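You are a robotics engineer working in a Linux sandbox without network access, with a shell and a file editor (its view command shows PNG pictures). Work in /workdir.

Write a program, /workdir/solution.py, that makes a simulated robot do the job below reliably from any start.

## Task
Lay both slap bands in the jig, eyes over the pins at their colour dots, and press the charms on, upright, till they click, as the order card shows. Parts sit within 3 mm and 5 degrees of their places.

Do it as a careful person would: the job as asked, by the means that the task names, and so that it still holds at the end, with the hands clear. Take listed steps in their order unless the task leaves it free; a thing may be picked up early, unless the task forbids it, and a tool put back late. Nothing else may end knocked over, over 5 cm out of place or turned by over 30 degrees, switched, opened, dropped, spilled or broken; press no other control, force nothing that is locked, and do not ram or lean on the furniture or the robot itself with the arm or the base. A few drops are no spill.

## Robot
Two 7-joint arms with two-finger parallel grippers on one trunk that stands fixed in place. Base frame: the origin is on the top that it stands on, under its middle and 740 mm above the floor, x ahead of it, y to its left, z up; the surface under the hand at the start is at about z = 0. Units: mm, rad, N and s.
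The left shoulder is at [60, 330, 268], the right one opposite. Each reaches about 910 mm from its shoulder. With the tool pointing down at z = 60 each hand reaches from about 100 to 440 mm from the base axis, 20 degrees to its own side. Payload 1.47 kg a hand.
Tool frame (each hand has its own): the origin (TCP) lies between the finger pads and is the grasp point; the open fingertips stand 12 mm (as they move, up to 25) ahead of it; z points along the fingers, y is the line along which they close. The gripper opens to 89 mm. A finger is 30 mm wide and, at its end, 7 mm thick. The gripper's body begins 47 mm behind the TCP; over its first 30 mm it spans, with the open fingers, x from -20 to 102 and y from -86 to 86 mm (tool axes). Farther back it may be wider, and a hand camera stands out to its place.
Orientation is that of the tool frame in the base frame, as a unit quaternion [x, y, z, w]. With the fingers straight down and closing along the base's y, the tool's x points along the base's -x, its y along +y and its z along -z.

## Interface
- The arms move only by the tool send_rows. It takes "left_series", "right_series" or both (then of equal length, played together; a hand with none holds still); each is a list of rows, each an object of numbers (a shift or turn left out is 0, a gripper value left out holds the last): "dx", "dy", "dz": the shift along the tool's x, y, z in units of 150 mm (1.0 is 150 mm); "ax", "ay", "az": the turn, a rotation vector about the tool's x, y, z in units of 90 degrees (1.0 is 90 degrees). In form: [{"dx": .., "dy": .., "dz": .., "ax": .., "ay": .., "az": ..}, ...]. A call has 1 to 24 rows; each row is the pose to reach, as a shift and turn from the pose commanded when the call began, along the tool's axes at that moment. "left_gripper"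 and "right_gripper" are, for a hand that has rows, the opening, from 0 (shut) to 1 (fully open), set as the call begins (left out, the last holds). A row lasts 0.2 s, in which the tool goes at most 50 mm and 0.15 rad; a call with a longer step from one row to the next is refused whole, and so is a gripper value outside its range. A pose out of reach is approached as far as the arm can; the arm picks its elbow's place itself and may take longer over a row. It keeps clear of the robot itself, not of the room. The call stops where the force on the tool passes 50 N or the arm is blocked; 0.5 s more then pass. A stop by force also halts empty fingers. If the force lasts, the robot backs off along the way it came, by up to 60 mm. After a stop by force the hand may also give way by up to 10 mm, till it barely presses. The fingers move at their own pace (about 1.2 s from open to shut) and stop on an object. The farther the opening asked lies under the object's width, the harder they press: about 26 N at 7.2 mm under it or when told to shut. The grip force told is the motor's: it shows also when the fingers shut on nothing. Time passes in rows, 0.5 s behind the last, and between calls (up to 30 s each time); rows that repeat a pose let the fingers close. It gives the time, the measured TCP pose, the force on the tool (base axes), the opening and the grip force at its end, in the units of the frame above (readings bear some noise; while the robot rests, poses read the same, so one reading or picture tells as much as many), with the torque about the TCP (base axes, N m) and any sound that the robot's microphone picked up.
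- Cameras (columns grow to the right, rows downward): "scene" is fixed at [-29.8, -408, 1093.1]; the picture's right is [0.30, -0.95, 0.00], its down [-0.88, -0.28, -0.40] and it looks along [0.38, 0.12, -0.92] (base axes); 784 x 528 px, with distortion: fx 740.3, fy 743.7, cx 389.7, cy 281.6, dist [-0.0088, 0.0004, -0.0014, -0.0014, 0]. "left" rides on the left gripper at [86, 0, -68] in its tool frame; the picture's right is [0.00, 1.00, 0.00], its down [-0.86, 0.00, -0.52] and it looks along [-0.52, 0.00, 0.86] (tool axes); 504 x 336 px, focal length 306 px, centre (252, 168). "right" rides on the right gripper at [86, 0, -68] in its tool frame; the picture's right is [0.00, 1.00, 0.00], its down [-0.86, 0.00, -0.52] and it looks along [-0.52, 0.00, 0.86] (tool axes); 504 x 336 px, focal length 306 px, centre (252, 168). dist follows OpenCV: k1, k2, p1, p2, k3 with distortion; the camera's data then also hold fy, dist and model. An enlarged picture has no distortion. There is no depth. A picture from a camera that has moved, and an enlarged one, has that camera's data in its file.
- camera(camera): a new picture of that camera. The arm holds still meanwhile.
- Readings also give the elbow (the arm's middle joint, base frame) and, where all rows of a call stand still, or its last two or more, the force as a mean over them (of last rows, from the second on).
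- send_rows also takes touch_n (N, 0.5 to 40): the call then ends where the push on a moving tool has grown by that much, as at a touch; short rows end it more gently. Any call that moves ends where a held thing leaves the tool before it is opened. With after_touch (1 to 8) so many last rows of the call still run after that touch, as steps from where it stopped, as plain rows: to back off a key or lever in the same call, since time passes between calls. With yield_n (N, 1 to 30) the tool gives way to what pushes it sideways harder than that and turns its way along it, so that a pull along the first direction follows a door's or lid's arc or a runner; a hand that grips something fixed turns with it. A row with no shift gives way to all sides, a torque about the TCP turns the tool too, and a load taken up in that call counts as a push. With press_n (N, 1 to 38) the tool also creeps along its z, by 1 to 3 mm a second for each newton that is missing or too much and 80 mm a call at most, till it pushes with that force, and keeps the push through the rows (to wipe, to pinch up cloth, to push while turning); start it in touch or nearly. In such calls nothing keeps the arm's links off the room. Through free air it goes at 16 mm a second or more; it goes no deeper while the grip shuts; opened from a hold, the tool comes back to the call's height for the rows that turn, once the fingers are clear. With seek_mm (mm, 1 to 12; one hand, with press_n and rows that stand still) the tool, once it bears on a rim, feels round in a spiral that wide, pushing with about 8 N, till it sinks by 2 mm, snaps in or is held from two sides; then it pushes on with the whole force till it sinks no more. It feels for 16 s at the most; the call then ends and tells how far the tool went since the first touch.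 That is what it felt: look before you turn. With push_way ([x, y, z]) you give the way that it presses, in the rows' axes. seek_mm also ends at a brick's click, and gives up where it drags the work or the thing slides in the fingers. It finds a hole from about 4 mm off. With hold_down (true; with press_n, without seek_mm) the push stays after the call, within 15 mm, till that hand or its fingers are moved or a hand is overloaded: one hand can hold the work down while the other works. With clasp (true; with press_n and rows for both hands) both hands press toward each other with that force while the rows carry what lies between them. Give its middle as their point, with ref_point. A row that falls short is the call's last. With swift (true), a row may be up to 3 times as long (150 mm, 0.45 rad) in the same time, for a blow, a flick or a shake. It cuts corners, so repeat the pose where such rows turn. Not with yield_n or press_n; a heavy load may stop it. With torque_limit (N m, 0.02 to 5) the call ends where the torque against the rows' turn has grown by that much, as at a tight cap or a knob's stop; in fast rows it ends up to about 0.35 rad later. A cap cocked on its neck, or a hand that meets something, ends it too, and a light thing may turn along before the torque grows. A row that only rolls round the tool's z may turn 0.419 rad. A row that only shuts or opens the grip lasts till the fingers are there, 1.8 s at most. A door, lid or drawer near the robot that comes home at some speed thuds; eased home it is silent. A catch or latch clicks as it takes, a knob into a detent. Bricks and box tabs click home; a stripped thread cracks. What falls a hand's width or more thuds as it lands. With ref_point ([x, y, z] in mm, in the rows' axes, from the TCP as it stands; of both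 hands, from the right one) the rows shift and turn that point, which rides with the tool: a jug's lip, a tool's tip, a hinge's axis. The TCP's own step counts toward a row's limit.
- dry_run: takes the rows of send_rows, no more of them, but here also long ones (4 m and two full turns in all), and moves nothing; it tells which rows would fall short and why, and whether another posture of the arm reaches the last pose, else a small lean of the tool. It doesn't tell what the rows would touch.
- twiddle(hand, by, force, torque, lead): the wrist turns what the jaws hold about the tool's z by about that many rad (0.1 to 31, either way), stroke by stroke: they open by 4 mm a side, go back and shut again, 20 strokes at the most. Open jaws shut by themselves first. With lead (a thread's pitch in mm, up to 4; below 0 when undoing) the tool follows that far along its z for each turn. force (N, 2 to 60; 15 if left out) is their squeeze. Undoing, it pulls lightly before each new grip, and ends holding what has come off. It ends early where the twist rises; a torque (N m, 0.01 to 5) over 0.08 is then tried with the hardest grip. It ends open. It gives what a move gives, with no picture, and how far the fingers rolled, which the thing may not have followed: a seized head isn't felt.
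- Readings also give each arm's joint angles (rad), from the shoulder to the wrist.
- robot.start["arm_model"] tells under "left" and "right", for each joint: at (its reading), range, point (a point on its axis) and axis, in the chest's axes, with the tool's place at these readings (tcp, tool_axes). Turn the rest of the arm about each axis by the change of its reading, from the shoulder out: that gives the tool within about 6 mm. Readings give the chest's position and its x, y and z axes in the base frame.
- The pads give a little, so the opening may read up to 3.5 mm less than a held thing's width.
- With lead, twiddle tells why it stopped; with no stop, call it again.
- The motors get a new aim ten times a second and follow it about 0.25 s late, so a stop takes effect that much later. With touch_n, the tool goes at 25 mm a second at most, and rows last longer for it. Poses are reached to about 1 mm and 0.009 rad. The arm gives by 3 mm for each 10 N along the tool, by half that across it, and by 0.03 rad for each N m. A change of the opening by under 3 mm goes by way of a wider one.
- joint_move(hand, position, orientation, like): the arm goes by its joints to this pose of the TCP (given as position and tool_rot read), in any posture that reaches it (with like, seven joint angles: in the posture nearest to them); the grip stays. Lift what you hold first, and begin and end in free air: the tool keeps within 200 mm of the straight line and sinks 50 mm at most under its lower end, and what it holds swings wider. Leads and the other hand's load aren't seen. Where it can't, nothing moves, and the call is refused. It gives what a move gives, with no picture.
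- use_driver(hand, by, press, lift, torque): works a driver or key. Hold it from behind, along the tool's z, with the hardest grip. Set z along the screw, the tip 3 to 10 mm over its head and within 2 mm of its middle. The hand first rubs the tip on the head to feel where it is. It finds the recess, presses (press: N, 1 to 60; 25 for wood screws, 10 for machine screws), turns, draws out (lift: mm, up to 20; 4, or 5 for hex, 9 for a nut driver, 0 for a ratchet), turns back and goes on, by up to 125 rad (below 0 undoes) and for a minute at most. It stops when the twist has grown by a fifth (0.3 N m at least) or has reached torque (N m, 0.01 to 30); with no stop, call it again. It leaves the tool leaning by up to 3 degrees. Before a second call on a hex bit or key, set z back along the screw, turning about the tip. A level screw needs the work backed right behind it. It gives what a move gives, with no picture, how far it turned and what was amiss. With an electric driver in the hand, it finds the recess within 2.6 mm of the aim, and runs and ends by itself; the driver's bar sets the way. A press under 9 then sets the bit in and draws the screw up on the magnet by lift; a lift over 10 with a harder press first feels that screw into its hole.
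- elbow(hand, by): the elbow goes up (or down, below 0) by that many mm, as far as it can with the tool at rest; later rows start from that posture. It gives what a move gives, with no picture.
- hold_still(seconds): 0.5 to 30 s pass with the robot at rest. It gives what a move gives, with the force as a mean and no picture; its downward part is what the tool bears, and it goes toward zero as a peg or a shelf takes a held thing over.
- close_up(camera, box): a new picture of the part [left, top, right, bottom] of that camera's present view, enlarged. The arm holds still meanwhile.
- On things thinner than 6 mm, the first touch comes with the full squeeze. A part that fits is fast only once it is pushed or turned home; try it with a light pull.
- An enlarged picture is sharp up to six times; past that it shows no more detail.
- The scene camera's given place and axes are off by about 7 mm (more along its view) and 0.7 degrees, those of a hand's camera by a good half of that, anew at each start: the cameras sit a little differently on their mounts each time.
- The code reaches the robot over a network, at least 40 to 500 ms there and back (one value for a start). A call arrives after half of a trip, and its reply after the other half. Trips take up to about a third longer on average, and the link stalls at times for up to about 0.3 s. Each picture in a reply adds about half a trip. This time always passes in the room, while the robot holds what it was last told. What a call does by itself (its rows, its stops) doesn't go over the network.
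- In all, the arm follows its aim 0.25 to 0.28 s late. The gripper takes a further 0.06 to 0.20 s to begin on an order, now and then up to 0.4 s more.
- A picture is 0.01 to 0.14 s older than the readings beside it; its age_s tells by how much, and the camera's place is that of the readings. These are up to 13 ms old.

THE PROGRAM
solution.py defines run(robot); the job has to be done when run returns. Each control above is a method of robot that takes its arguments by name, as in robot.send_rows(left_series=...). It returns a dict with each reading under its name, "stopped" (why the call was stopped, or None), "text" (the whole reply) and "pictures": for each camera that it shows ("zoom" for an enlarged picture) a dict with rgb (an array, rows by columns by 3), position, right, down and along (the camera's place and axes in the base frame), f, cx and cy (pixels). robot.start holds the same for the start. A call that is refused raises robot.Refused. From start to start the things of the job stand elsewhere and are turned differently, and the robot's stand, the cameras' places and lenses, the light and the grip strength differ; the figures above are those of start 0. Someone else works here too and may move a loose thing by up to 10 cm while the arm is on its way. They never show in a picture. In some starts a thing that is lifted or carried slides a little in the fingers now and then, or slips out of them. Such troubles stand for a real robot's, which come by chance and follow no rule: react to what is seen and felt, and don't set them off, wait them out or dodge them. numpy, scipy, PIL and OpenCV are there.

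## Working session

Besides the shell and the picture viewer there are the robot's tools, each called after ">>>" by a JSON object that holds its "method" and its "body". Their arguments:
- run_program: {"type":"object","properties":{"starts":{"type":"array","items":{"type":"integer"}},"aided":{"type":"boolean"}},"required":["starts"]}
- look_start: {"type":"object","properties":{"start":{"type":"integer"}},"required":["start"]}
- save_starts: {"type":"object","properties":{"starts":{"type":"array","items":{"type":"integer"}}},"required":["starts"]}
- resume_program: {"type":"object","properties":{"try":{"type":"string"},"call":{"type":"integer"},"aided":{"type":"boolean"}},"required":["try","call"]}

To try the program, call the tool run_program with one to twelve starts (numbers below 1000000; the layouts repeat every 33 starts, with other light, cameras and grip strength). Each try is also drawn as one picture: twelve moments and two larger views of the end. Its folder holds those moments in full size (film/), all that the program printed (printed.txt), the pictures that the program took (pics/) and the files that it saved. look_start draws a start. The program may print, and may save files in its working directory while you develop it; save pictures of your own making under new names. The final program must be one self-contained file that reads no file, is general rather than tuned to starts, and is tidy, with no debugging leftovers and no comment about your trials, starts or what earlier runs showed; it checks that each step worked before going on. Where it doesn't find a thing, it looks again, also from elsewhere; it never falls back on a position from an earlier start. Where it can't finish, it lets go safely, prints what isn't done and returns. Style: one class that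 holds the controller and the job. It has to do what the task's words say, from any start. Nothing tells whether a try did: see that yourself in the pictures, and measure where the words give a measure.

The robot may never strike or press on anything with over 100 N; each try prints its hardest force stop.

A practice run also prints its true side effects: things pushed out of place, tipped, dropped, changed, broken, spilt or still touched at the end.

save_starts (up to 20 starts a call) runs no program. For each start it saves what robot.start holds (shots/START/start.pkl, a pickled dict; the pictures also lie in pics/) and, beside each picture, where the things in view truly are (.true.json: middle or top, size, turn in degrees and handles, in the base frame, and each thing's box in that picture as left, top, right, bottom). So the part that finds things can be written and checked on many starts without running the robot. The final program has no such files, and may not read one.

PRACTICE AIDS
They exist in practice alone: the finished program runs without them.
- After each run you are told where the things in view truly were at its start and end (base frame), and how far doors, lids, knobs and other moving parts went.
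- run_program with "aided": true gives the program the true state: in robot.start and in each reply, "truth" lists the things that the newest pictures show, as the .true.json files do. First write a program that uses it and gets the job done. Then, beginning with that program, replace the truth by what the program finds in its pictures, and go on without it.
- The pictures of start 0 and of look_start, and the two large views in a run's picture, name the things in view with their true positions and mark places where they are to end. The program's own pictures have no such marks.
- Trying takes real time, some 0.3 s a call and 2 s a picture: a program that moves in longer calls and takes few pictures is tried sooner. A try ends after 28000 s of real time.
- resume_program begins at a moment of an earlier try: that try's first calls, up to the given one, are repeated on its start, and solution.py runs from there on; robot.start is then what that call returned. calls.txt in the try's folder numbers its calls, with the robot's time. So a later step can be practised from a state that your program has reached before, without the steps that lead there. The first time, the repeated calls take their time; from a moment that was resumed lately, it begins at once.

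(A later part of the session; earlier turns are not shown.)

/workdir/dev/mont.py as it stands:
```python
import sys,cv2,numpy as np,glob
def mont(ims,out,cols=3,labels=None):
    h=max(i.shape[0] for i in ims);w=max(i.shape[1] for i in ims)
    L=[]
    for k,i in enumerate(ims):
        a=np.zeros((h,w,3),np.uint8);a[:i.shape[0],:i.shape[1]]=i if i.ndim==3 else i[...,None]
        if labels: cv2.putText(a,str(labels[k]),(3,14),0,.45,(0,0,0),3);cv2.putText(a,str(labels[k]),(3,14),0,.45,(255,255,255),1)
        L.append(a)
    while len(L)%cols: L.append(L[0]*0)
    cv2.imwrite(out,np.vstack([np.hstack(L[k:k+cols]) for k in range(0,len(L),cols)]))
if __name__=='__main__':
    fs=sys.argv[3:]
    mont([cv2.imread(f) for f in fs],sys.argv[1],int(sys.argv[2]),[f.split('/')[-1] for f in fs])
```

```bash
cd /workdir; cat src/h_job.py
```

```text
    # ------------------------------------------------------------ taking and leaving things

    def plans(self, hand, grasp, release, opening, cost, **more):
        """Yields the plan to carry a thing between these tool poses, if the hand can do so."""
        posture = self.posture_for(hand, grasp, release)
        if all(self.within(hand, pose, opening, posture) for pose in (grasp, release)):
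            tight = max(0.0, 1 - min(self.slack(hand, pose, posture) for pose in (grasp, release)) / 15)
            yield Thing(hand=hand, grasp=grasp, release=release, opening=opening, posture=posture,
                        cost=cost + tight + 0.8 * abs(posture), **more)

    def choose(self, plans):
        def cost(plan):
            rolls = [self.roll(plan.hand, pose, plan.posture) for pose in (self.pose(plan.hand), plan.grasp, plan.release)]
            return plan.cost + 0.2 * np.abs(np.diff(rolls)).sum() + 0.6 * (plan.hand != self.hand)

        return min(plans, key=cost, default=None)

    def hover(self, plan, height=HOVER):
        self.use(plan.hand)
        self.travel(raised(plan.grasp, height - plan.grasp[2, 3]), plan.opening, plan.grasp, plan.posture)

    def take(self, thing, points, grasp, opening, width):
        """Comes down on a thing and shuts the fingers on it."""
        self.move(raised(grasp, 14), 30, opening=opening)
        self.settle(raised(grasp, 14), [(0, 0, 0)], 1.2)
        for _ in range(2):
            if self.move(grasp, 3, touch_n=5.0) and abs(self.pose()[2, 3] - grasp[2, 3]) < 1.0 or self.now['stopped']:
                break
        if self.pose()[2, 3] - grasp[2, 3] > 2.2:
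            self.barred.append((self.hand, grasp))
            self.leads.append(thing)
            raise RuntimeError('the fingers came down on something')
        self.grip(width - 8)
        if abs(self.opening() - width + 0.5) > 3:
            self.grip(opening)
            self.leads.append(thing)
            raise RuntimeError('the thing is not in the fingers')
        self.held = Thing(grasp=inv(self.pose()) @ thing, points=points, width=width, opening=opening)
        self.held.grasp[1, 3] = 0

    def let_go(self):
        opening, self.held = self.held.opening, None
        self.grip(opening)
        self.move(raised(self.aim[self.hand], 20), 10)

    def free_places(self, held, hand, near):
        """Tool poses that set a held thing down on bare table, those near this point first."""
        places = MAP[::13, ::13].reshape(-1, 2)
        places = places[on_map(self.room, places) > 38]
        others = np.reshape([charm.pose[:2, 3] for charm in self.charms], (-1, 2))
        load = carry(held.grasp, held.points)
        height = max(load[:, 2].max(), tip_reach(held.width)) + 0.5
        for place in places[np.argsort(norm(places - near[:2], axis=1))]:
            if (norm(others - place, axis=1) > 50).all() and (np.abs(carry(inv(self.jig), (*place, 0))[:2]) > (175, 110)).any():
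                for roll in rad([0, 60, -60, 120, -120]):
                    pose = tool((*place, height), self.bearing(hand, frame((*place, 0))) + roll)
                    if self.within(hand, pose, held.opening, 0, load) and on_map(self.room, carry(pose, load)).min() > 10:
                        yield pose

    def set_down(self, release):
        """Puts the held thing on the table and returns where it was left."""
        self.travel(raised(release, 22), onward=release)
        self.move(raised(release, -0.5), 3, touch_n=3.0)
        if self.pose()[2, 3] - release[2, 3] > 6:
            self.room = np.minimum(self.room, norm(MAP - release[:2, 3], axis=2))
            raise RuntimeError('the place was not free')
        left = self.pose() @ self.held.grasp
        self.let_go()
        return level((*left[:2, 3], 0), heading(left))

    def recover(self):
        """Leaves the working hand empty and off the work after a step has failed."""
        for attempt in range(5):
            try:
                if self.held and attempt < 3:
                    self.leads.append(self.set_down(next(self.free_places(self.held, self.hand, self.pose()[:3, 3]))))
                elif self.held:
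                    self.leads.append(self.pose())
                    self.move(raised(self.pose(), 20 - self.pose()[2, 3]), 3, touch_n=3.0)
                    self.let_go()
                return self.rise(HOVER)
            except Exception as trouble:
                print('While recovering:', repr(trouble))

    # ------------------------------------------------------------ bands

    @staticmethod
    def band_hold(band, x, yaw):
        """The tool pose, in a band's frame, that takes it by its edges; the fingertips pass it where they can."""
        flat_out = min(abs(band[2, 3] - BAND_THICK - floor) for floor in (0, JIG_TOP)) < 1.5
        return tool((x, 0, tip_reach(BAND_WIDTH) - BAND_THICK + (0.3 if flat_out else -1.5)), yaw)

    def band_plans(self, band, lane):
        for hand, x, yaw in product(SIDE, (0, -20, 20, -42, 42, -66, 66, -94, 84), (0, np.pi)):
            hold = self.band_hold(band, x, yaw)
            cost = abs(x) / 50 + 0.3 * (x * np.cos(yaw) > 0) + 0.5 * (45 < abs(x) < 90)
            yield from self.plans(hand, band @ hold, self.lane_pose(lane) @ hold, BAND_OPENING, cost, x=x, yaw=yaw)

    def lay_band(self, lane):
        """Finds a lane's band and, unless it lies right, lays it."""
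        if lane.band is None:
            lane.band = self.find_band(lane)
        if apart(lane.band, self.lane_pose(lane)) < 5 and abs(wrap(heading(lane.band) - heading(self.jig))) < 0.1:
            self.check_band(lane)
        if lane.done or lane.band is None:
            return
        band, lane.band = lane.band, None
        plan = self.choose(self.band_plans(band, lane))
        if plan is None:
            raise RuntimeError('no hand reaches both the band and its lane')
        self.hover(plan, 120)
        view = self.look()
        found = self.fit_band([view], lane, band, (2, 2, 1.5, .5, .5, 1))
        if found.score < 0.5 or apart(found.pose, band) > 5:
            self.leads.append(band)
            raise RuntimeError('the band is no longer where it was seen')
        band = laid_flat(view, found.pose, BAND_LEVELS)
        self.take(band, BAND_BODY, band @ self.band_hold(band, plan.x, plan.yaw), BAND_OPENING, BAND_WIDTH)
        if not any(self.seat_band(lane, feel) for feel in (False, False, True, True)):
            raise RuntimeError('the band did not go down over its pin')
        self.let_go()
        lane.band = self.lane_pose(lane)

    def seat_band(self, lane, feel):
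        """Measures the held band and the jig, then lowers the eye over the pin. Returns whether it went down."""
        above = raised(self.lane_pose(lane), 70) @ inv(self.held.grasp)
        inward, ahead = -lane.y * self.jig[:3, 1], (50 + self.held.grasp[0, 3]) * above[:3, 0]
        stations = [frame(shift) @ above for shift in (inward + ahead, ahead, inward)]
        self.travel(next((pose for pose in stations if self.slack(self.hand, pose, self.posture[self.hand]) > 5), above))
        view = self.look()
        fits = [self.fit_band([view], lane, view.tool @ self.held.grasp @ frame((slid, 0, 0)), (3, 1.5, 1, 1, 2, 2))
                for slid in (0, -6, 6, -12, 12)]
        band = max(fits, key=lambda result: result.score)
        if band.score < 0.5:
            raise RuntimeError('the band is not seen in the hand')
        self.held.grasp = inv(view.tool) @ band.pose
        hide(view, carry(band.pose, BAND_BODY), 1.5)
        self.follow_jig(view)
        seated = self.lane_pose(lane) @ inv(self.held.grasp)
        lowest = JIG_TOP + tip_reach(BAND_WIDTH)
        seated = raised(seated, max(0.0, lowest - seated[2, 3]))
        self.travel(raised(seated, 11), onward=seated)
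        self.settle(raised(seated, 11), carry(self.held.grasp, [(EYE_X, 0, 0), (GUIDES[0, 0], 0, 0)]), 0.45)
        self.move(raised(seated, -0.5), 1.5, touch_n=3.0)
        if feel and self.pose()[2, 3] - seated[2, 3] > 2.2:
            self.play({self.hand: [self.aim[self.hand]] * 2}, press_n=4.0, seek_mm=3.0)
        return self.pose()[2, 3] - seated[2, 3] < 2.2

    def check_band(self, lane):
        """Looks from both sides whether a band lies right; where it does not, notes how it lies."""
        views, right = [], True
        for side in (1, -1):
            views.append(self.look_down_on(self.lane_pose(lane)[:3, 3], 220, heading(self.jig) + side * np.pi / 2, 2 * np.pi, 0.0))
            self.follow_jig(views[-1])
            right &= self.laid_band(views[-1], lane) is not None
        lane.done, lane.band = right, self.lane_pose(lane)
        if not right:
            found = self.fit_band(views, lane, lane.band, (4, 4, 3, 2, 2, 2), (7, 5, 3, 2, 1, 0.7))
            lane.band = found.pose if found.score > 0.6 else None
            self.leads += [] if found.score > 0.6 else [self.lane_pose(lane)]

    # ------------------------------------------------------------ bringing charms

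    def jig_points(self, near):
        """Points (x, y, top) of the jig and of all that stands on it round a place, but for a stud right there."""
        points = [lattice(np.linspace(-140, 140, 71), np.linspace(-75, 75, 31), [0])]
        points += [guide + lattice((-4, 0, 4), (-3.5, 3.5), [4]) for guide in GUIDES]
        for lane in self.lanes:
            points += [lattice(np.arange(-114, 115, 4), lane.y + np.array([-12, 0, 12]), [BAND_THICK])]
            points += [disc_points((EYE_X, lane.y), 8.0, [2.5])]
        for slot in self.slots:
            if apart(self.slot_pose(slot), near) > 8:
                top, radii = (BAND_THICK + CHARM_THICK, (5, 10)) if slot.charm else (BAND_THICK + 5, [3])
                points.append(disc_points((slot.x, slot.lane.y), top, radii))
        points = carry(self.jig, np.vstack(points))
        return points[norm(points[:, :2] - near[:2, 3], axis=1) < 45]

    def obstacles(self, charm):
        gaps = norm(self.spots[:, :2] - charm.pose[:2, 3], axis=1)
        others = [disc_points(place, BOARD_TOP + CHARM_THICK) for place in self.spots[(gaps > 20) & (gaps < 60)]]
        return np.vstack([charm.clutter, self.jig_points(charm.pose)] + others)

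    @staticmethod
    def charm_grasp(charm, yaw, offset=0.0):
        """The tool pose that takes a charm at this pose with this yaw, the charm this far off the pads' middle."""
        middle = carry(charm, (0, 0, -CHARM_THICK / 2))
        tips = middle[2] - 2.0 if tilt(charm) < LEANING else max(middle[2] - 2.0, BOARD_TOP + 1.5)
        return tool((*middle[:2], tips + tip_reach(CHARM_WIDTH)), yaw) @ frame((-offset, 0, 0))

    def holds(self, slot):
        """The ways in which a hand could hold a charm that sits on this stud; across the band is best."""
        seat, holds = self.slot_pose(slot), []
        obstacles = self.jig_points(seat)
        for turn, offset in product(rad(np.arange(0, 360, 15)), (0, 6, -6)):
            pose = self.charm_grasp(seat, heading(seat) + turn, offset)
            if not underfoot(pose, obstacles):
                cost = 0.6 * abs(np.sin(turn)) + abs(offset) / 8
                holds += [plan for hand in SIDE
                          for plan in self.plans(hand, pose, pose, CHARM_OPENING, cost, slot=slot, offset=offset)]
        return holds

    def charm_plans(self, charm, holds):
        """Ways to take a flat charm so that it comes upright into one of these holds."""
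        obstacles = self.obstacles(charm)
        for hold, fold in product(holds, range(charm.design.folds * (tilt(charm.pose) < LEANING))):
            turn = heading(hold.release) - heading(self.jig) + 2 * np.pi * fold / charm.design.folds
            grasp = self.charm_grasp(charm.pose, heading(charm.pose) + turn, hold.offset)
            if not underfoot(grasp, obstacles):
                yield from self.plans(hold.hand, grasp, hold.release, CHARM_OPENING, hold.cost, slot=hold.slot)

    def relay_plans(self, charm, holds):
        """Ways to bring a charm to a free place on the table from which it can go into one of these holds."""
        obstacles, best = self.obstacles(charm), sorted(holds, key=lambda hold: hold.cost)[:6]
        if tilt(charm.pose) > LEANING:
            yaws = np.arctan2(charm.pose[1, 2], charm.pose[0, 2]) + rad([0, 180, 10, 190, -10, 170])
        else:
            yaws = rad(np.arange(0, 360, 15))
        near = np.array([320.0, 0.3 * self.base[best[0].hand][1]])
        for hand in SIDE:
            grasps = [plan for (index, yaw), offset in product(enumerate(yaws), (0, 7, -7))
                      for pose in [self.charm_grasp(charm.pose, yaw, offset)]
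                      for cost in [underfoot(pose, obstacles) + abs(offset) / 10 + 0.01 * index]
                      for plan in self.plans(hand, pose, pose, CHARM_OPENING, cost)]
            for plan in sorted(grasps, key=lambda plan: plan.cost)[:3]:
                held = Thing(grasp=inv(plan.grasp) @ charm.pose, points=CHARM_BODY, width=CHARM_WIDTH, opening=CHARM_OPENING)
                for release in islice(self.free_places(held, hand, near), 150):
                    after = self.charm_at(charm.design, release @ held.grasp)
                    relays = list(self.plans(hand, plan.grasp, release, CHARM_OPENING, plan.cost, slot=None))
                    if relays and any(self.charm_plans(after, best)):
                        yield from relays
                        break

    @staticmethod
    def charm_at(design, pose):
        return Thing(design=design, pose=level((*pose[:2, 3], CHARM_THICK), heading(pose)), clutter=np.empty((0, 3)))

    def plan_charm(self, charm, slots):
        holds = [hold for slot in slots for hold in self.holds(slot)]
        plan = holds and (self.choose(self.charm_plans(charm, holds)) or self.choose(self.relay_plans(charm, holds)))
        if not plan:
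            raise RuntimeError('no hand can take this charm to its stud')
        return plan

    def bring_charm(self, charm, slots):
        """Sets a charm on one of these studs, by way of a free place if need be."""
        looks = 0
        for _ in range(10):
            plan = self.plan_charm(charm, slots)
            there = plan.hand == self.hand and apart(self.pose(), plan.grasp) < 30
            if looks and there and plan.posture == self.posture[self.hand] and norm(turn_between(self.pose(), plan.grasp)) < 0.6:
                self.take(charm.pose, CHARM_BODY, plan.grasp, CHARM_OPENING, CHARM_WIDTH)
                self.spots = self.spots[norm(self.spots[:, :2] - charm.pose[:2, 3], axis=1) > 20]
                if plan.slot:
                    return self.seat_charm(charm, plan)
                charm, looks = self.charm_at(charm.design, self.set_down(plan.release)), 0
                continue
            self.hover(plan)
            if looks < 2:
                expected, charm, looks = charm.pose, self.measure_charm(charm.design, charm.pose[:3, 3]), looks + 1
                if charm is None:
                    self.leads.append(expected)
                    raise RuntimeError('a charm is no longer where it was seen')
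                for slot in self.slots:
                    if slot.design is charm.design and not slot.charm and apart(self.slot_pose(slot), charm.pose) < 2.5:
                        slot.charm, self.clicked = charm, False
                        return None
        raise RuntimeError('the charm could not be brought into a good grasp')

    # ------------------------------------------------------------ putting charms on

    def find_stud(self, slot, held=None):
        """The pose in which this stud's charm is to end, from a picture of the jig under the hand."""
        view = self.look()
        if held is not None:
            hide(view, carry(held, CHARM_BODY))
        self.follow_jig(view)
        band = self.laid_band(view, slot.lane)
        if band is None:
            slot.lane.done, slot.lane.band = False, self.lane_pose(slot.lane)
            raise RuntimeError('the band no longer lies right')
        return level(carry(band, (slot.x, 0, CHARM_THICK)), heading(band))

    @staticmethod
    def askew(design, pose, seat):
        return wrap(heading(pose) - heading(seat), 2 * np.pi / design.folds)

    def measure_held(self, charm):
        """Measures how the charm sits in the fingers; if it has slid, its height and lean are left free."""
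        guess = self.pose() @ self.held.grasp
        view = self.look(guess[:3, 3], 4.0)
        found = fit([view], charm.model, guess, (1.5, 1.5, .1, .5, .5, 4), (2.0, 1.2, 0.7, 0.5, 0.4))
        if found.score < 0.7 or apart(found.pose, guess) > 1.8:
            found = max((fit([view], charm.model, frame(view.tool[:3, :3] @ slid) @ guess, (3, 3, 3, 8, 8, 8), (2.5, 1.5, 1, 0.6, 0.4))
                         for slid in lattice((-4, 0, 4), [0], (0, 3))), key=lambda result: result.score)
        if likeness(view, found.pose @ charm.printed, charm.design) < 0.75 or tilt(found.pose) > LEANING:
            raise RuntimeError('the charm has shifted in the fingers')
        self.held.grasp = inv(view.tool) @ found.pose
        return found.pose

    def seat_charm(self, charm, plan):
        """Lowers the held charm onto its stud, upright, and lets go of it."""
        seated, self.clicked = plan.release, False
        for _ in range(3):
            self.travel(raised(seated, 48), onward=seated)
            held = self.measure_held(charm)
            seat = self.find_stud(plan.slot, held)
            charm.pose = level(seat[:3, 3], heading(held) - self.askew(charm.design, held, seat))
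            seated = charm.pose @ inv(self.held.grasp)
            self.move(raised(seated, 8), 15)
            self.settle(raised(seated, 8), [self.held.grasp[:3, 3]], 0.5)
            self.move(raised(seated, -0.5), 1.2, touch_n=4.0)
            if not self.clicked and self.pose()[2, 3] - seated[2, 3] > 2.5:
                self.play({self.hand: [self.aim[self.hand]] * 2}, press_n=6.0, seek_mm=3.0)
            if self.clicked or self.pose()[2, 3] - seated[2, 3] < 2.5:
                plan.slot.charm = charm
                return self.let_go()
        raise RuntimeError('the charm did not go down over its stud')

    def inspect(self, slot):
        """Measures the charm on this stud and returns by how much it stands askew."""
        charm, seat = slot.charm, self.find_stud(slot)
        view = self.look(seat[:3, 3], 4.0)
        fits = [fit([view], charm.model, level(seat[:3, 3], heading(charm.pose) + turn), (2, 2, .3, .5, .5, 8), (2.5, 1.5, 1, 0.6, 0.4))
                for turn in rad([0, 12, -12, 24, -24, 36, -36])]
        score, pose = max(((likeness(view, found.pose @ charm.printed, charm.design), found.pose) for found in fits),
                          key=lambda entry: entry[0])
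        if score < 0.75 or apart(pose, seat) > 3:
            slot.charm = None
            self.leads.append(seat)
            raise RuntimeError('the charm is not seen on its stud')
        charm.pose = level((*pose[:2, 3], seat[2, 3]), heading(pose))
        return 0.0 if charm.design.round else self.askew(charm.design, pose, seat)

    def twist(self, charm, hold, by):
        """Turns a charm on its stud."""
        start, end = (self.charm_grasp(charm.pose, heading(hold.grasp) + side * by / 2, hold.offset) for side in (-1, 1))
        self.take(charm.pose, CHARM_BODY, start, CHARM_OPENING, CHARM_WIDTH)
        self.move(end @ inv(start) @ self.aim[self.hand], torque_limit=0.3)
        charm.pose = level(charm.pose[:3, 3], heading(charm.pose) + by)
        self.let_go()

    def press(self, charm, hold, force):
        """Presses a charm down with the shut fingertips."""
        touching = tool(charm.pose[:3, 3] + (0, 0, tip_reach(0)), heading(hold.grasp)) @ frame((-0.4 * hold.offset, 0, 0))
        self.move(raised(touching, 12), 15, opening=0.0)
        self.move(raised(touching, 3), 5)
        self.move(raised(touching, -force / 2.2), 1.5, touch_n=force)
        self.move(raised(self.aim[self.hand], 12), 6)

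    def fasten(self, slot):
        """Sees to it that the charm on this stud stands upright and has clicked."""
        pushes = list(PUSHES)
        for _ in range(8):
            hold = self.choose(self.holds(slot))
            if hold is None:
                raise RuntimeError('no hand reaches the charm on its stud')
            hold.opening = self.opening() if hold.hand == self.hand and self.opening() > 5 else None
            self.hover(hold, hold.grasp[2, 3] + 48)
            askew = self.inspect(slot)
            if abs(askew) > rad(3.5 if self.clicked else 2.0):
                self.twist(slot.charm, hold, -np.clip(askew, -rad(24), rad(24)))
            elif self.clicked:
                slot.done = True
                return
            elif pushes:
                self.press(slot.charm, hold, pushes.pop(0))
            else:
                break
        raise RuntimeError('the charm did not click' if not self.clicked else 'the charm would not stand upright')

    def next_charm(self, slots):
        """Deals with a charm that the order still needs: first one astray on the jig, then those for cramped studs."""
        def room(slot):
            return min(NEAR, *(norm(self.spoke(hand, self.slot_pose(slot))) for hand in SIDE))

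        def rank(charm):
            astray = (np.abs(carry(inv(self.jig), charm.pose[:3, 3])[:2]) < (140, 75)).all()
            return (not astray, min(room(slot) for slot in slots if slot.design is charm.design),
                    norm(self.spoke(self.hand, charm.pose)) > FAR, apart(charm.pose, self.jig))

        charm = min((c for c in self.charms if any(slot.design is c.design for slot in slots)), key=rank, default=None)
        if charm is None:
            for slot in slots:
                slot.failures += 2
            return self.survey(for_charms=True)
        self.charms = [other for other in self.charms if other is not charm]
        slots = [slot for slot in slots if slot.design is charm.design]
        for slot in slots:
            slot.failures += 1
        self.bring_charm(charm, [slot for slot in slots if room(slot) == min(map(room, slots))])
        for slot in slots:
            slot.failures = 0

    # ------------------------------------------------------------ the whole job

    def step(self):
        """Does the next thing that is missing. Returns False when nothing is left that can be done."""
        lanes = [lane for lane in self.lanes if not lane.done and lane.failures < 2 * ATTEMPTS]
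        slots = [slot for slot in self.slots if slot.lane.done and not slot.done and slot.failures < ATTEMPTS]
        loose = [slot for slot in slots if slot.charm]
        if self.jig is None:
            self.find_jig()
        elif not self.slots:
            self.read_card()
        elif len(self.calibrated) < 2:
            self.calibrate(min(set(SIDE) - self.calibrated, key=lambda hand: hand != self.hand))
        elif self.table is None:
            self.map_table()
        elif lanes:
            lanes[0].failures += 1
            self.lay_band(lanes[0])
        elif loose:
            loose[0].failures += 2
            self.fasten(loose[0])
        elif slots and self.leads:
            self.search(self.leads.pop()[:3, 3])
        elif slots:
            self.next_charm(slots)
        elif not self.reviewed:
            self.reviewed = True
            for lane in self.lanes:
                lane.done = False
        else:
            return False
        return True

    def run(self):
        setbacks = record = 0
        while setbacks < 12:
            try:
                if not self.step():
                    break
            except Exception as trouble:
                print('Setback:', trouble)
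                setbacks += 1
                self.recover()
            progress = sum(part.done for part in self.lanes + self.slots)
            if progress > record:
                setbacks, record = 0, progress
        for hand in SIDE:
            try:
                self.park(hand)
            except Exception as trouble:
                print('While parking:', trouble)
        missing = [] if self.slots else ['reading the order card']
        missing += [f'band {index + 1}' for index, lane in enumerate(self.lanes) if not lane.done]
        missing += [f'charm {index % 7 + 1} of band {index // 7 + 1}' for index, slot in enumerate(self.slots) if not slot.done]
        print('Not done: ' + ', '.join(missing) if missing else 'Both bands are laid and all charms are on.')


def run(robot):
    Bracelets(robot).run()
```

```bash
cd /workdir; cat src/c_survey.py src/d_card.py src/e_charm.py
```

```text
# ---------------------------------------------------------------- finding things on the table

MAP_STEP = 2.0
MAP = np.stack(np.meshgrid(np.arange(-40, 800, MAP_STEP), np.arange(-900, 900, MAP_STEP), indexing='ij'), -1)


def on_map(image, places):
    """Reads a map of the table at these places."""
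    cells = (np.asarray(places, float)[..., :2] - MAP[0, 0]) / MAP_STEP
    return sample(image.astype(np.float32), cells[..., ::-1])


def mosaic(views, images, z):
    """Lays one-channel images of the views onto the level z; each spot comes from its most central view."""
    points = np.dstack([MAP, np.full(MAP.shape[:2], z)])
    result, best = np.zeros((2,) + MAP.shape[:2], np.float32)
    for view, image in zip(views, images):
        pixels, _ = project(view, points)
        inside = sample(ndimage.distance_transform_edt(np.pad(view.clear, 1))[1:-1, 1:-1].astype(np.float32), pixels)
        better = inside > np.maximum(best, 1)
        result[better], best[better] = sample(image.astype(np.float32), pixels)[better], inside[better]
    return result


def has_hue(view, colour):
    way, chroma = colour[:3] - 1 / 3, view.tint[..., :3] - 1 / 3
    along = chroma @ way / (way @ way)
    across = norm(chroma - along[..., None] * way, axis=2)
    return (along > 0.55) & (across < 0.4 * along * norm(way)) & (view.clear > 0.5)


def bare_table(view, colour):
    """Where the view shows the table, whose colour is about this one."""
    chroma = cv2.GaussianBlur(view.tint, (0, 0), 1.0)[..., :3]
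    alike = (norm(chroma - colour[:3], axis=2) < 0.05) & (view.clear > 0.5)
    return norm(chroma - np.median(chroma[alike], 0), axis=2) < 0.04 if alike.mean() > 0.02 else alike


def colour_at(views, points):
    looks = [(view, project(view, points)[0]) for view in views]
    colours = np.vstack([sample(view.tint, pixels)[visible(view, pixels)] for view, pixels in looks])
    return np.median(colours, 0) if len(colours) else None


def spots(view, width, z):
    """Places and strengths of things about this wide that differ from all round them, clearest first."""
    size = width * view.f / (view.eye[2, 3] - z)
    colours = np.dstack([view.tint[..., 1:] * SHADED[1:], view.tint[..., 0], view.clear])
    weakest, ways = np.ones_like(view.clear), np.zeros_like(view.clear)
    for way in ring(0, 0, 0, size * 1.1, np.arange(0, 360, 15))[:, :2]:
        beside = cv2.warpAffine(colours, np.c_[np.eye(2), way], tuple(PICTURE))
        known = (beside[..., 4] * view.clear > 0.99).astype(np.float32)
        differs = np.minimum(norm((beside - colours)[..., :4], axis=2), 0.2) * known
        share, total = (cv2.GaussianBlur(image, (0, 0), size / 4) for image in (known, differs))
        weakest = np.where(share > 0.8, np.minimum(weakest, total / (share + 1e-6)), weakest)
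        ways += share > 0.8
    strength = weakest * (ways > 13)
    rows, columns = np.nonzero((strength > 0.03) & (strength == ndimage.maximum_filter(strength, int(size * 1.3) | 1)))
    order = np.argsort(-strength[rows, columns])
    return ground(view, np.c_[columns, rows][order], z), strength[rows, columns][order]


def locate_jig(views):
    """The jig's rough pose, from the pattern of its two dots and four guides."""
    found = np.vstack([spots(view, 11.0, JIG_TOP)[0] for view in views])[:, :2]
    marks = np.vstack([DOTS, GUIDES])[:, :2]
    gaps = norm(found[:, None] - found, axis=2)
    guesses = []
    for a, b in product(marks[:2], marks[2:]):
        for i, j in zip(*np.nonzero(np.abs(gaps - norm(b - a)) < 9)):
            yaw = np.arctan2(*(found[j] - found[i])[::-1]) - np.arctan2(*(b - a)[::-1])
            turn = np.array([[np.cos(yaw), np.sin(yaw)], [-np.sin(yaw), np.cos(yaw)]])
            centre = (found[i] + found[j] - (a + b) @ turn) / 2
            misses = norm((marks @ turn + centre)[:, None] - found, axis=2).min(1)
            between = (np.abs((found - centre) @ turn.T) < (125, 12)).all(1).sum()
            guesses.append((np.minimum(misses, 12).sum() + 4 * between, *centre, yaw))
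    poses = []
    for _, x, y, yaw in sorted(guesses):
        if len(poses) < 8 and all(norm(p[:2, 3] - (x, y)) > 8 or abs(wrap(heading(p) - yaw)) > 0.1 for p in poses):
            poses.append(level((x, y, JIG_TOP), yaw))
    fits = [fit([view], JIG, pose, (9, 9, 5, .3, .3, 3), (10, 7, 4, 3)) for pose in poses for view in views]
    return max(fits, key=lambda result: result.agree[1:] @ (result.seen[1:] > 5) + result.agree[0], default=None)


def band_guesses(views, colour):
    """Rough poses of the long, narrow things of this colour, the longest first."""
    top = REST_TOP + BAND_THICK
    mask = ndimage.binary_fill_holes(mosaic(views, [has_hue(view, colour) for view in views], top) > 0.5)
    labels, _ = ndimage.label(mask)
    guesses = []
    for label in 1 + np.nonzero(np.bincount(labels.ravel())[1:] * MAP_STEP ** 2 > 1500)[0]:
        places = MAP[labels == label]
        way = np.linalg.eigh(np.cov(places.T))[1][:, 1]
        along = (places - places.mean(0)) @ way
        width = np.sqrt(12) * np.std(places @ (way[1], -way[0]))
        if 90 < np.ptp(along) < 270 and 15 < width < 40:
            middle = places.mean(0) + way * (along.max() + along.min()) / 2
            guesses.append((np.ptp(along), level((*middle, top), np.arctan2(way[1], way[0]))))
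    return [pose for _, pose in sorted(guesses, key=lambda guess: -guess[0])]


def locate_band(view, colour):
    """The pose of the band of this colour, where the view shows its eye and both its ends, or None."""
    fits = []
    for guess, z, turn in product(band_guesses([view], colour)[:2], (BAND_THICK, JIG_TOP), (0, np.pi)):
        place = ground(view, project(view, guess[:3, 3])[0], z)
        found = fit([view], BAND, level(place, heading(guess) + turn), (6, 6, 8, 2, 4, 3), (6, 4, 2.5, 1.5, 1))
        ends = min((found.matched[:, 0] * side > 111).sum() for side in (1, -1))
        if ends >= 3 and found.score > 0.5 and found.agree[1] > 0.3:
            fits.append(found)
    return max(fits, key=lambda result: result.score).pose if fits else None


def laid_flat(view, pose, levels):
    """The pose put onto the nearest of these levels, along its line of sight, if it about lies there."""
    z = min(levels, key=lambda height: abs(height - pose[2, 3]))
    if abs(z - pose[2, 3]) > 3.4 or tilt(pose) > rad(2.5):
        return pose
    return level(ground(view, project(view, pose[:3, 3])[0], z), heading(pose))


# ---------------------------------------------------------------- the order card

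CARD_PITCH, CARD_ROW, CARD_DISC = 48.7, 48.1, 20.6
CARD_FACE = lattice((-199, 221), (-133, 167), [0])
DISC = Thing(body=np.vstack([ring(0, 0, 0, 25, np.arange(45, 140, 15) + half) for half in (0, 180)]),
             parts=[outline(ring(0, 0, 0, CARD_DISC, np.arange(0, 360, 5)), hole=True)])
SIGN_SCALE = 0.86 * CHARM_WIDTH / 2 / CARD_DISC
FACE_STEP = 0.125
FACE = np.dstack(np.meshgrid(*[np.arange(-72, 73) * FACE_STEP] * 2) + (np.zeros((145, 145)),))
FACE_RADIUS = norm(FACE, axis=2)


def card_guess(views, colours):
    """The place where most of the lanes' colours is seen."""
    printed = mosaic(views, [sum(has_hue(view, colour) for colour in colours) for view in views], 90.0)
    densest = MAP.reshape(-1, 2)[np.argmax(cv2.GaussianBlur(printed, (0, 0), 70 / MAP_STEP))]
    return np.average(MAP, (0, 1), printed * (norm((MAP - densest) * (2, 1), axis=2) < 300) + 1e-9)


def strip_marks(view, colour):
    """Pixels of the eye and of the seven discs on the card's strip of this colour, or None."""
    _, labels, stats, _ = cv2.connectedComponentsWithStats(has_hue(view, colour).astype(np.uint8))
    for label in 1 + np.argsort(-stats[1:, cv2.CC_STAT_AREA])[:3]:
        strip = (labels == label).astype(np.uint8)
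        hull = cv2.fillConvexPoly(np.zeros_like(strip), cv2.convexHull(cv2.findNonZero(strip)), 1)
        room = cv2.GaussianBlur(ndimage.distance_transform_edt((hull > strip) & (view.clear > 0.5)), (0, 0), 1.0)
        holes = []
        for _ in range(8):
            row, column = np.unravel_index(np.argmax(room), room.shape)
            holes.append((column, row, room[row, column]))
            cv2.circle(room, (int(column), int(row)), int(1.45 * room[row, column]) + 1, 0.0, -1)
        holes = np.array(holes)
        holes = holes[np.argsort(norm(holes[:, :2] - holes[-1, :2], axis=1))]
        steps = np.maximum(norm(np.diff(holes[:, :2], axis=0), axis=1), 1)
        discs = holes[1:, 2] / steps
        if steps.min() > 8 and 0.25 < discs.min() and discs.max() < 0.6 and 0.04 < holes[0, 2] / steps[0] < 0.22:
            return holes[:, :2]
    return None


def planar_poses(view, points, pixels):
    """The poses of a flat pattern that bring its points onto these pixels, with their misses, best first."""
    flat = (np.asarray(pixels, float) - view.centre) / view.f
    _, turns, shifts, misses = cv2.solvePnPGeneric(points, flat, np.eye(3), None, flags=cv2.SOLVEPNP_IPPE)
    return [(view.eye @ frame(shift.ravel(), turn.ravel()), float(miss[0]) * view.f)
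            for turn, shift, miss in zip(turns, shifts, misses) if np.isfinite(turn).all()]


def locate_card(view, colours):
    """The card's pose and, for each lane's colour, the places of its seven discs on the card."""
    strips = [strip_marks(view, colour) for colour in colours]
    if any(strip is None for strip in strips):
        return None
    along, across = strips[0][-1] - strips[0][0], strips[0][3] - strips[1][3]
    upper = np.sign(along[1] * across[0] - along[0] * across[1])
    rows = [lattice((np.arange(8) - 3.5) * CARD_PITCH, [side * upper * CARD_ROW], [0]) for side in (1, -1)]
    for pose, miss in planar_poses(view, np.vstack(rows), np.vstack(strips))[:1]:
        if miss < 1.2:
            return pose, [row[1:] for row in rows]
    return None


def read_design(view, guess):
    """The sign on the card's disc at about this pose, as it looks on a charm."""
    disc = fit([view], DISC, guess, (3, 3, 8, 1.5, 1.5, .001), (3, 2, 1, 1))
    if disc.score < 0.6 or disc.seen[0] < 0.8 * len(trace(view, disc.pose, DISC.parts[0])[0]):
        return None
    face = cv2.GaussianBlur(sample(view.rgb, project(view, carry(disc.pose, FACE / SIGN_SCALE))[0]), (0, 0), 0.8)
    edge = CARD_DISC * SIGN_SCALE
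    paint = np.median(face[(FACE_RADIUS > 0.8 * edge) & (FACE_RADIUS < 0.88 * edge)], 0)
    differs = norm(face - paint, axis=2) * (FACE_RADIUS < 0.88 * edge)
    mask = differs > 0.5 * np.percentile(differs[FACE_RADIUS < 0.88 * edge], 92)
    ink = np.median(face[ndimage.binary_erosion(mask, iterations=2)], 0)
    fine = cv2.resize(differs.astype(np.float32), None, fx=4, fy=4, interpolation=cv2.INTER_CUBIC) > 0.5 * norm(ink - paint)
    parts = []
    for contour in cv2.findContours(fine.astype(np.uint8), cv2.RETR_LIST, cv2.CHAIN_APPROX_NONE)[0]:
        if len(contour) > 60:
            smooth = ndimage.gaussian_filter1d(contour[:, 0].astype(float), 4, axis=0, mode='wrap')[::4]
            points = ((smooth + 0.5) / 4 - 0.5) * FACE_STEP + FACE[0, 0, :2]
            parts.append(outline(np.c_[points, np.zeros(len(points))], convex=False))
    free = (ndimage.distance_transform_edt(~mask) * FACE_STEP > 0.8) & (FACE_RADIUS < 7.5)
    design = Thing(mask=mask.astype(np.float32), contrast=ink - paint, parts=parts, body=FACE[free][::37])
    design.rosette, design.middle, design.stretch = rosette(design.mask)
    folds = {n: overlap(design.mask, turned(design.mask, 360 / n)) for n in range(2, 9)}
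    design.round = min(folds.values()) > 0.75
    design.folds = 2 if design.round else max(folds, key=folds.get) if max(folds.values()) > 0.82 else 1
    return design


def turned(image, degrees):
    return ndimage.rotate(image, degrees, reshape=False, order=1)


def overlap(a, b):
    return np.minimum(a, b).sum() / np.maximum(a, b).sum()


def same_colours(a, b):
    """Whether two contrasts of sign against ground agree in sense and hue."""
    hue_a, hue_b = a - a.mean(), b - b.mean()
    return a.mean() * b.mean() > 0 and hue_a @ hue_b > 0.8 * norm(hue_a) * norm(hue_b) and norm(hue_a) > 0.06 * norm(a)


# ---------------------------------------------------------------- charms

LEANING = rad(11)
ROSETTE_RADII = np.arange(0.1, 3.0, 0.14)
ROSETTE_TURNS = np.arange(0, 360, 3)


def rosette(mask):
    """A shape in polar form with its slant and size taken out, and the middle and stretch that do so."""
    pixels = np.argwhere(mask > 0.5)[:, ::-1]
    middle = pixels.mean(0)
    values, axes = np.linalg.eigh(np.cov(pixels.T) + np.eye(2) / 12)
    stretch = axes * np.sqrt(values) @ axes.T
    polar = ROSETTE_RADII[:, None, None] * ring(0, 0, 0, 1, ROSETTE_TURNS)[:, :2]
    return sample(mask, middle + polar @ stretch), middle, stretch


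def likeness(view, pose, design):
    """How well the picture shows this design on a charm at this pose, from 0 to 1."""
    inside = FACE_RADIUS < 8.0
    pixels, depth = project(view, carry(pose, FACE))
    inside &= visible(view, pixels)
    if inside.sum() < 8000:
        return 0.0
    soft = cv2.GaussianBlur(design.mask, (0, 0), 1.0 + 0.8 * depth.mean() / view.f / FACE_STEP)
    shading = np.c_[np.ones(inside.sum()), FACE[inside][:, :2]]
    both = np.c_[soft[inside], sample(view.rgb, pixels)[inside]]
    both -= shading @ np.linalg.lstsq(shading, both, rcond=None)[0]
    sign, seen = both[:, 0], both[:, 1:]
    contrast = sign @ seen / (sign @ sign)
    if not same_colours(contrast, design.contrast):
        return 0.0
    return float(np.corrcoef(sign, seen @ contrast)[0, 1])


def sign_guesses(view, designs, size):
    """Rough poses of all shapes in the view that look like one of the designs; size is pixels per mm."""
    lab = cv2.cvtColor(cv2.GaussianBlur(view.rgb, (0, 0), max(0.6, 0.13 * size)) / 255, cv2.COLOR_RGB2Lab)
    channels = (lab[..., 0] * 2.55, lab[..., 1] * 2 + 110, lab[..., 2] * 2 + 100)
    finder = cv2.MSER_create(3, int(12 * size ** 2), int(140 * size ** 2), 0.5, 0.02)
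    regions = [region for channel in channels
               for region in finder.detectRegions(np.clip(channel, 0, 255).astype(np.uint8))[0]]
    spectra = np.conj(np.fft.rfft([d.rosette * ROSETTE_RADII[:, None] for d in designs]))
    areas = np.array([d.rosette.sum(1) @ ROSETTE_RADII for d in designs])
    corners = lattice((-5, 5), (-5, 5), [0])
    guesses = []
    for region in regions:
        low = region.min(0) - 1
        if np.ptp(region, axis=0).max() > 22 * size:
            continue
        mask = np.zeros(np.ptp(region, axis=0)[::-1] + 3, np.float32)
        mask[tuple((region - low).T[::-1])] = 1
        polar, middle, stretch = rosette(mask[::-1].copy())
        common = np.fft.irfft((spectra * np.fft.rfft(polar)).sum(1))
        shares = common / (areas[:, None] + polar.sum(1) @ ROSETTE_RADII - common)
        for index in np.nonzero(shares.max(1) > max(0.62, shares.max() - 0.08))[0]:
            design = designs[index]
            spokes = ((corners - FACE[0, 0])[:, :2] / FACE_STEP - design.middle) @ inv(design.stretch)
            near = np.nonzero(shares[index] > shares[index].max() - 0.05)[0]
            turns = Rotation.from_euler('z', ROSETTE_TURNS[near, None], degrees=True).as_matrix()[:, :2, :2]
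            pixels = (middle + spokes @ turns.transpose(0, 2, 1) @ stretch) * (1, -1) + low + (0, len(mask) - 1)
            flat = ground(view, pixels, CHARM_THICK)[..., :2]
            sides = np.linalg.svd(np.stack([flat[:, 2] - flat[:, 0], flat[:, 1] - flat[:, 0]], 1), compute_uv=False)
            skew = 1 - sides[:, 1] / sides[:, 0]
            choice = np.argmin(skew) if skew.min() < 0.06 else np.argmax(shares[index, near])
            guesses.append(Thing(share=shares[index].max(), design=design, pixels=pixels[choice]))
    guesses.sort(key=lambda guess: -guess.share)
    kept = []
    for guess in guesses:
        twins = [k for k in kept if k.design is guess.design and norm((k.pixels - guess.pixels).mean(0)) < 5 * size]
        if len(twins) < 2 and all(norm(k.pixels - guess.pixels, axis=1).max() > 0.8 * size for k in twins):
            kept.append(guess)
    return [(k.design, pose) for k in kept for pose, _ in planar_poses(view, corners, k.pixels) if tilt(pose) < rad(75)]


def fit_charm(view, design, guess, spread):
    pose = fit([view], design, guess, spread, (1.0, 0.7, 0.5, 0.4)).pose
    return Thing(design=design, pose=pose, score=likeness(view, pose, design))


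def recognise(view, designs, distance):
    """The charms of these designs in the view, which lie at about this distance, the surest first."""
    found = []
    for design, guess in sign_guesses(view, designs, view.f / distance):
        if abs(guess[2, 3] - 15) < 0.3 * distance and likeness(view, guess, design) > 0.6:
            found.append(fit_charm(view, design, guess, (30, 30, 30, 15, 15, 15)))
    charms = []
    for charm in sorted(found, key=lambda c: 0.02 * tilt(c.pose) - c.score):
        charm.pixel = project(view, charm.pose[:3, 3])[0]
        if charm.score > 0.85 and all(norm(charm.pixel - c.pixel) > 9 * view.f / distance for c in charms):
            charms.append(charm)
    return charms


def size_up(view, charm):
    """Finds the rim round a recognised sign. The rim tells the charm's distance and its middle."""
    sign, eye = charm.pose, view.eye[:3, 3]
    if tilt(sign) < LEANING:
        turns = rad(np.arange(0, 180, 30)) if charm.design.round else [0]
        fits = [fit_charm(view, charm.design, level(sign[:3, 3], heading(sign) + turn), (9, 9, 9, .2, .2, 60))
                for turn in turns]
        sign = max(fits, key=lambda c: c.score).pose
    rims = [trace(view, sign, part) for part in RIM.parts]
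    points, ways = (np.vstack([rim[k][::3] for rim in rims]) for k in (0, 1))
    weights = np.concatenate([np.full(len(rim[0][::3]), part.weight) for rim, part in zip(rims, RIM.parts)])
    ratios = np.arange(0.8, 1.25, 0.008)
    shifts = lattice(*[np.arange(-1.2, 1.3, 0.2)] * 2, [0]) @ sign[:3, :3].T
    middles = (eye + ratios[:, None, None] * (sign[:3, 3] - eye) + shifts).reshape(-1, 3)
    colours = cv2.GaussianBlur(view.tint * SHADED, (0, 0), 1.0)
    outward = 0.15 * np.cross(ways, (0, 0, 1))
    inner, outer = (project(view, middles[:, None] + (points + side * outward) @ sign[:3, :3].T)[0] for side in (-1, 1))
    steps = np.minimum(norm(sample(colours, outer) - sample(colours, inner), axis=2), 0.08)
    pose = sign.copy()
    pose[:3, 3] = middles[np.argmax(steps * visible(view, outer) * visible(view, inner) @ weights)]
    rim = fit([view], RIM, pose, (1, 1, 2, .001, .001, .001), (0.4, 0.35))
    pose[:3, 3] = rim.pose[:3, 3]
    ratio = (pose[:3, 3] - eye) @ sign[:3, 2] / ((sign[:3, 3] - eye) @ sign[:3, 2])
    printed = np.diag([ratio, ratio, ratio, 1.0])
    printed[:3, 3] = carry(inv(pose), eye + ratio * (sign[:3, 3] - eye))
    parts = [outline(carry(printed, part.points), convex=False) for part in charm.design.parts]
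    return Thing(design=charm.design, pose=pose, printed=printed, score=charm.score, rim=rim.agree[0],
                 model=Thing(body=carry(printed, charm.design.body), parts=parts + RIM.parts))
```

```bash
cd /workdir; cat dev/lib.py dev/truth.py; ls runs; ls shots | head -50; ls runs/015_start9; df -h . | tail -1
```

```text
import sys,pickle,os,glob
sys.path.insert(0,'/workdir/dev')
src=''.join(open(f).read() for f in sorted(glob.glob('/workdir/src/[a-h]_*.py')))
exec(compile(src,'src','exec'),globals())
from mont import mont
np.set_printoptions(precision=2,suppress=True,linewidth=170)
def load(r): return pickle.load(open(f'/workdir/runs/{r}/shots.pkl','rb'))
def toolpose(read,h): return frame(read[h+'_position'],Rotation.from_quat(read[h+'_tool_rot']).as_rotvec())
def vw(s,corr=np.eye(4),fingers=True):
    v=make_view(s['pic'],corr)
    if fingers:
        T=toolpose(s['read'],s['cam'])
        for side in (1,-1): hide(v,carry(T,finger_corners(s['read'][s['cam']+'_width'],side)),3)
    return v
def draw(v,pose=None,model=None,im=None,k=1,col=(0,255,0)):
    if im is None:
        im=(v.rgb[...,::-1]*(0.6+0.4*v.clear[...,None])).astype(np.uint8).copy()
        im=cv2.resize(im,None,fx=k,fy=k,interpolation=cv2.INTER_CUBIC)
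    if model is not None:
        for p in model.parts:
            u,_=project(v,carry(pose,trace(v,pose,p)[0]))
            for x,y in (u+.5)*k:
                if 0<=x<im.shape[1] and 0<=y<im.shape[0]: im[int(y),int(x)]=col
    return im
def six(T): return np.r_[T[:3,3],np.degrees(Rotation.from_matrix(T[:3,:3]).as_rotvec())]
def rec(run,want=None):
    """list of (name,kwargs,reply); pictures dropped unless the index is wanted"""
    out=[]
    with open(f'/workdir/runs/{run}/rec.pkl','rb') as f:
        while True:
            try: e=pickle.load(f)
            except Exception: break
            if isinstance(e[2],dict) and want!='all' and len(out) and (want is None or len(out) not in want): e[2].pop('pictures',None)
            out.append(e)
    return out
def state(R,n):
    while not(isinstance(R[n][2],dict) and 'left_position' in R[n][2]): n-=1
    return R[n][2]
def bgr(R,n,cam='zoom'): return np.asarray(R[n][2]['pictures'][cam]['rgb'])[...,::-1].copy()
import json,numpy as np
def things(i):
    out=[]
    for c in ['scene','left','right']:
        for t in json.load(open(f'/workdir/shots/{i%33}/pics/000_{c}.true.json'))['things']:
            if not any(o['name']==t['name'] and o['centre']==t['centre'] for o in out): out.append(t)
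    return out
002_start1
004_start9
005_start9
006_start9
007_start9
008_start1
008_start5
008_start9
009_start0
009_start13
009_start16
009_start19
009_start28
009_start34
009_start4
009_start6
010_start0
010_start13
010_start16
010_start19
010_start28
010_start34
010_start4
010_start6
011_start9
012_start9
013_start11
013_start2
013_start21
013_start3
013_start7
014_start9
015_start9
0
1
10
11
12
13
14
15
16
17
18
19
2
20
21
22
23
24
25
26
27
28
29
3
30
31
32
4
5
6
7
8
9
calls.txt
film
film.png
log.txt
pics
printed.txt
rec.pkl
solution.py
/dev/vda        252G  2.9G   79G   4% /
```

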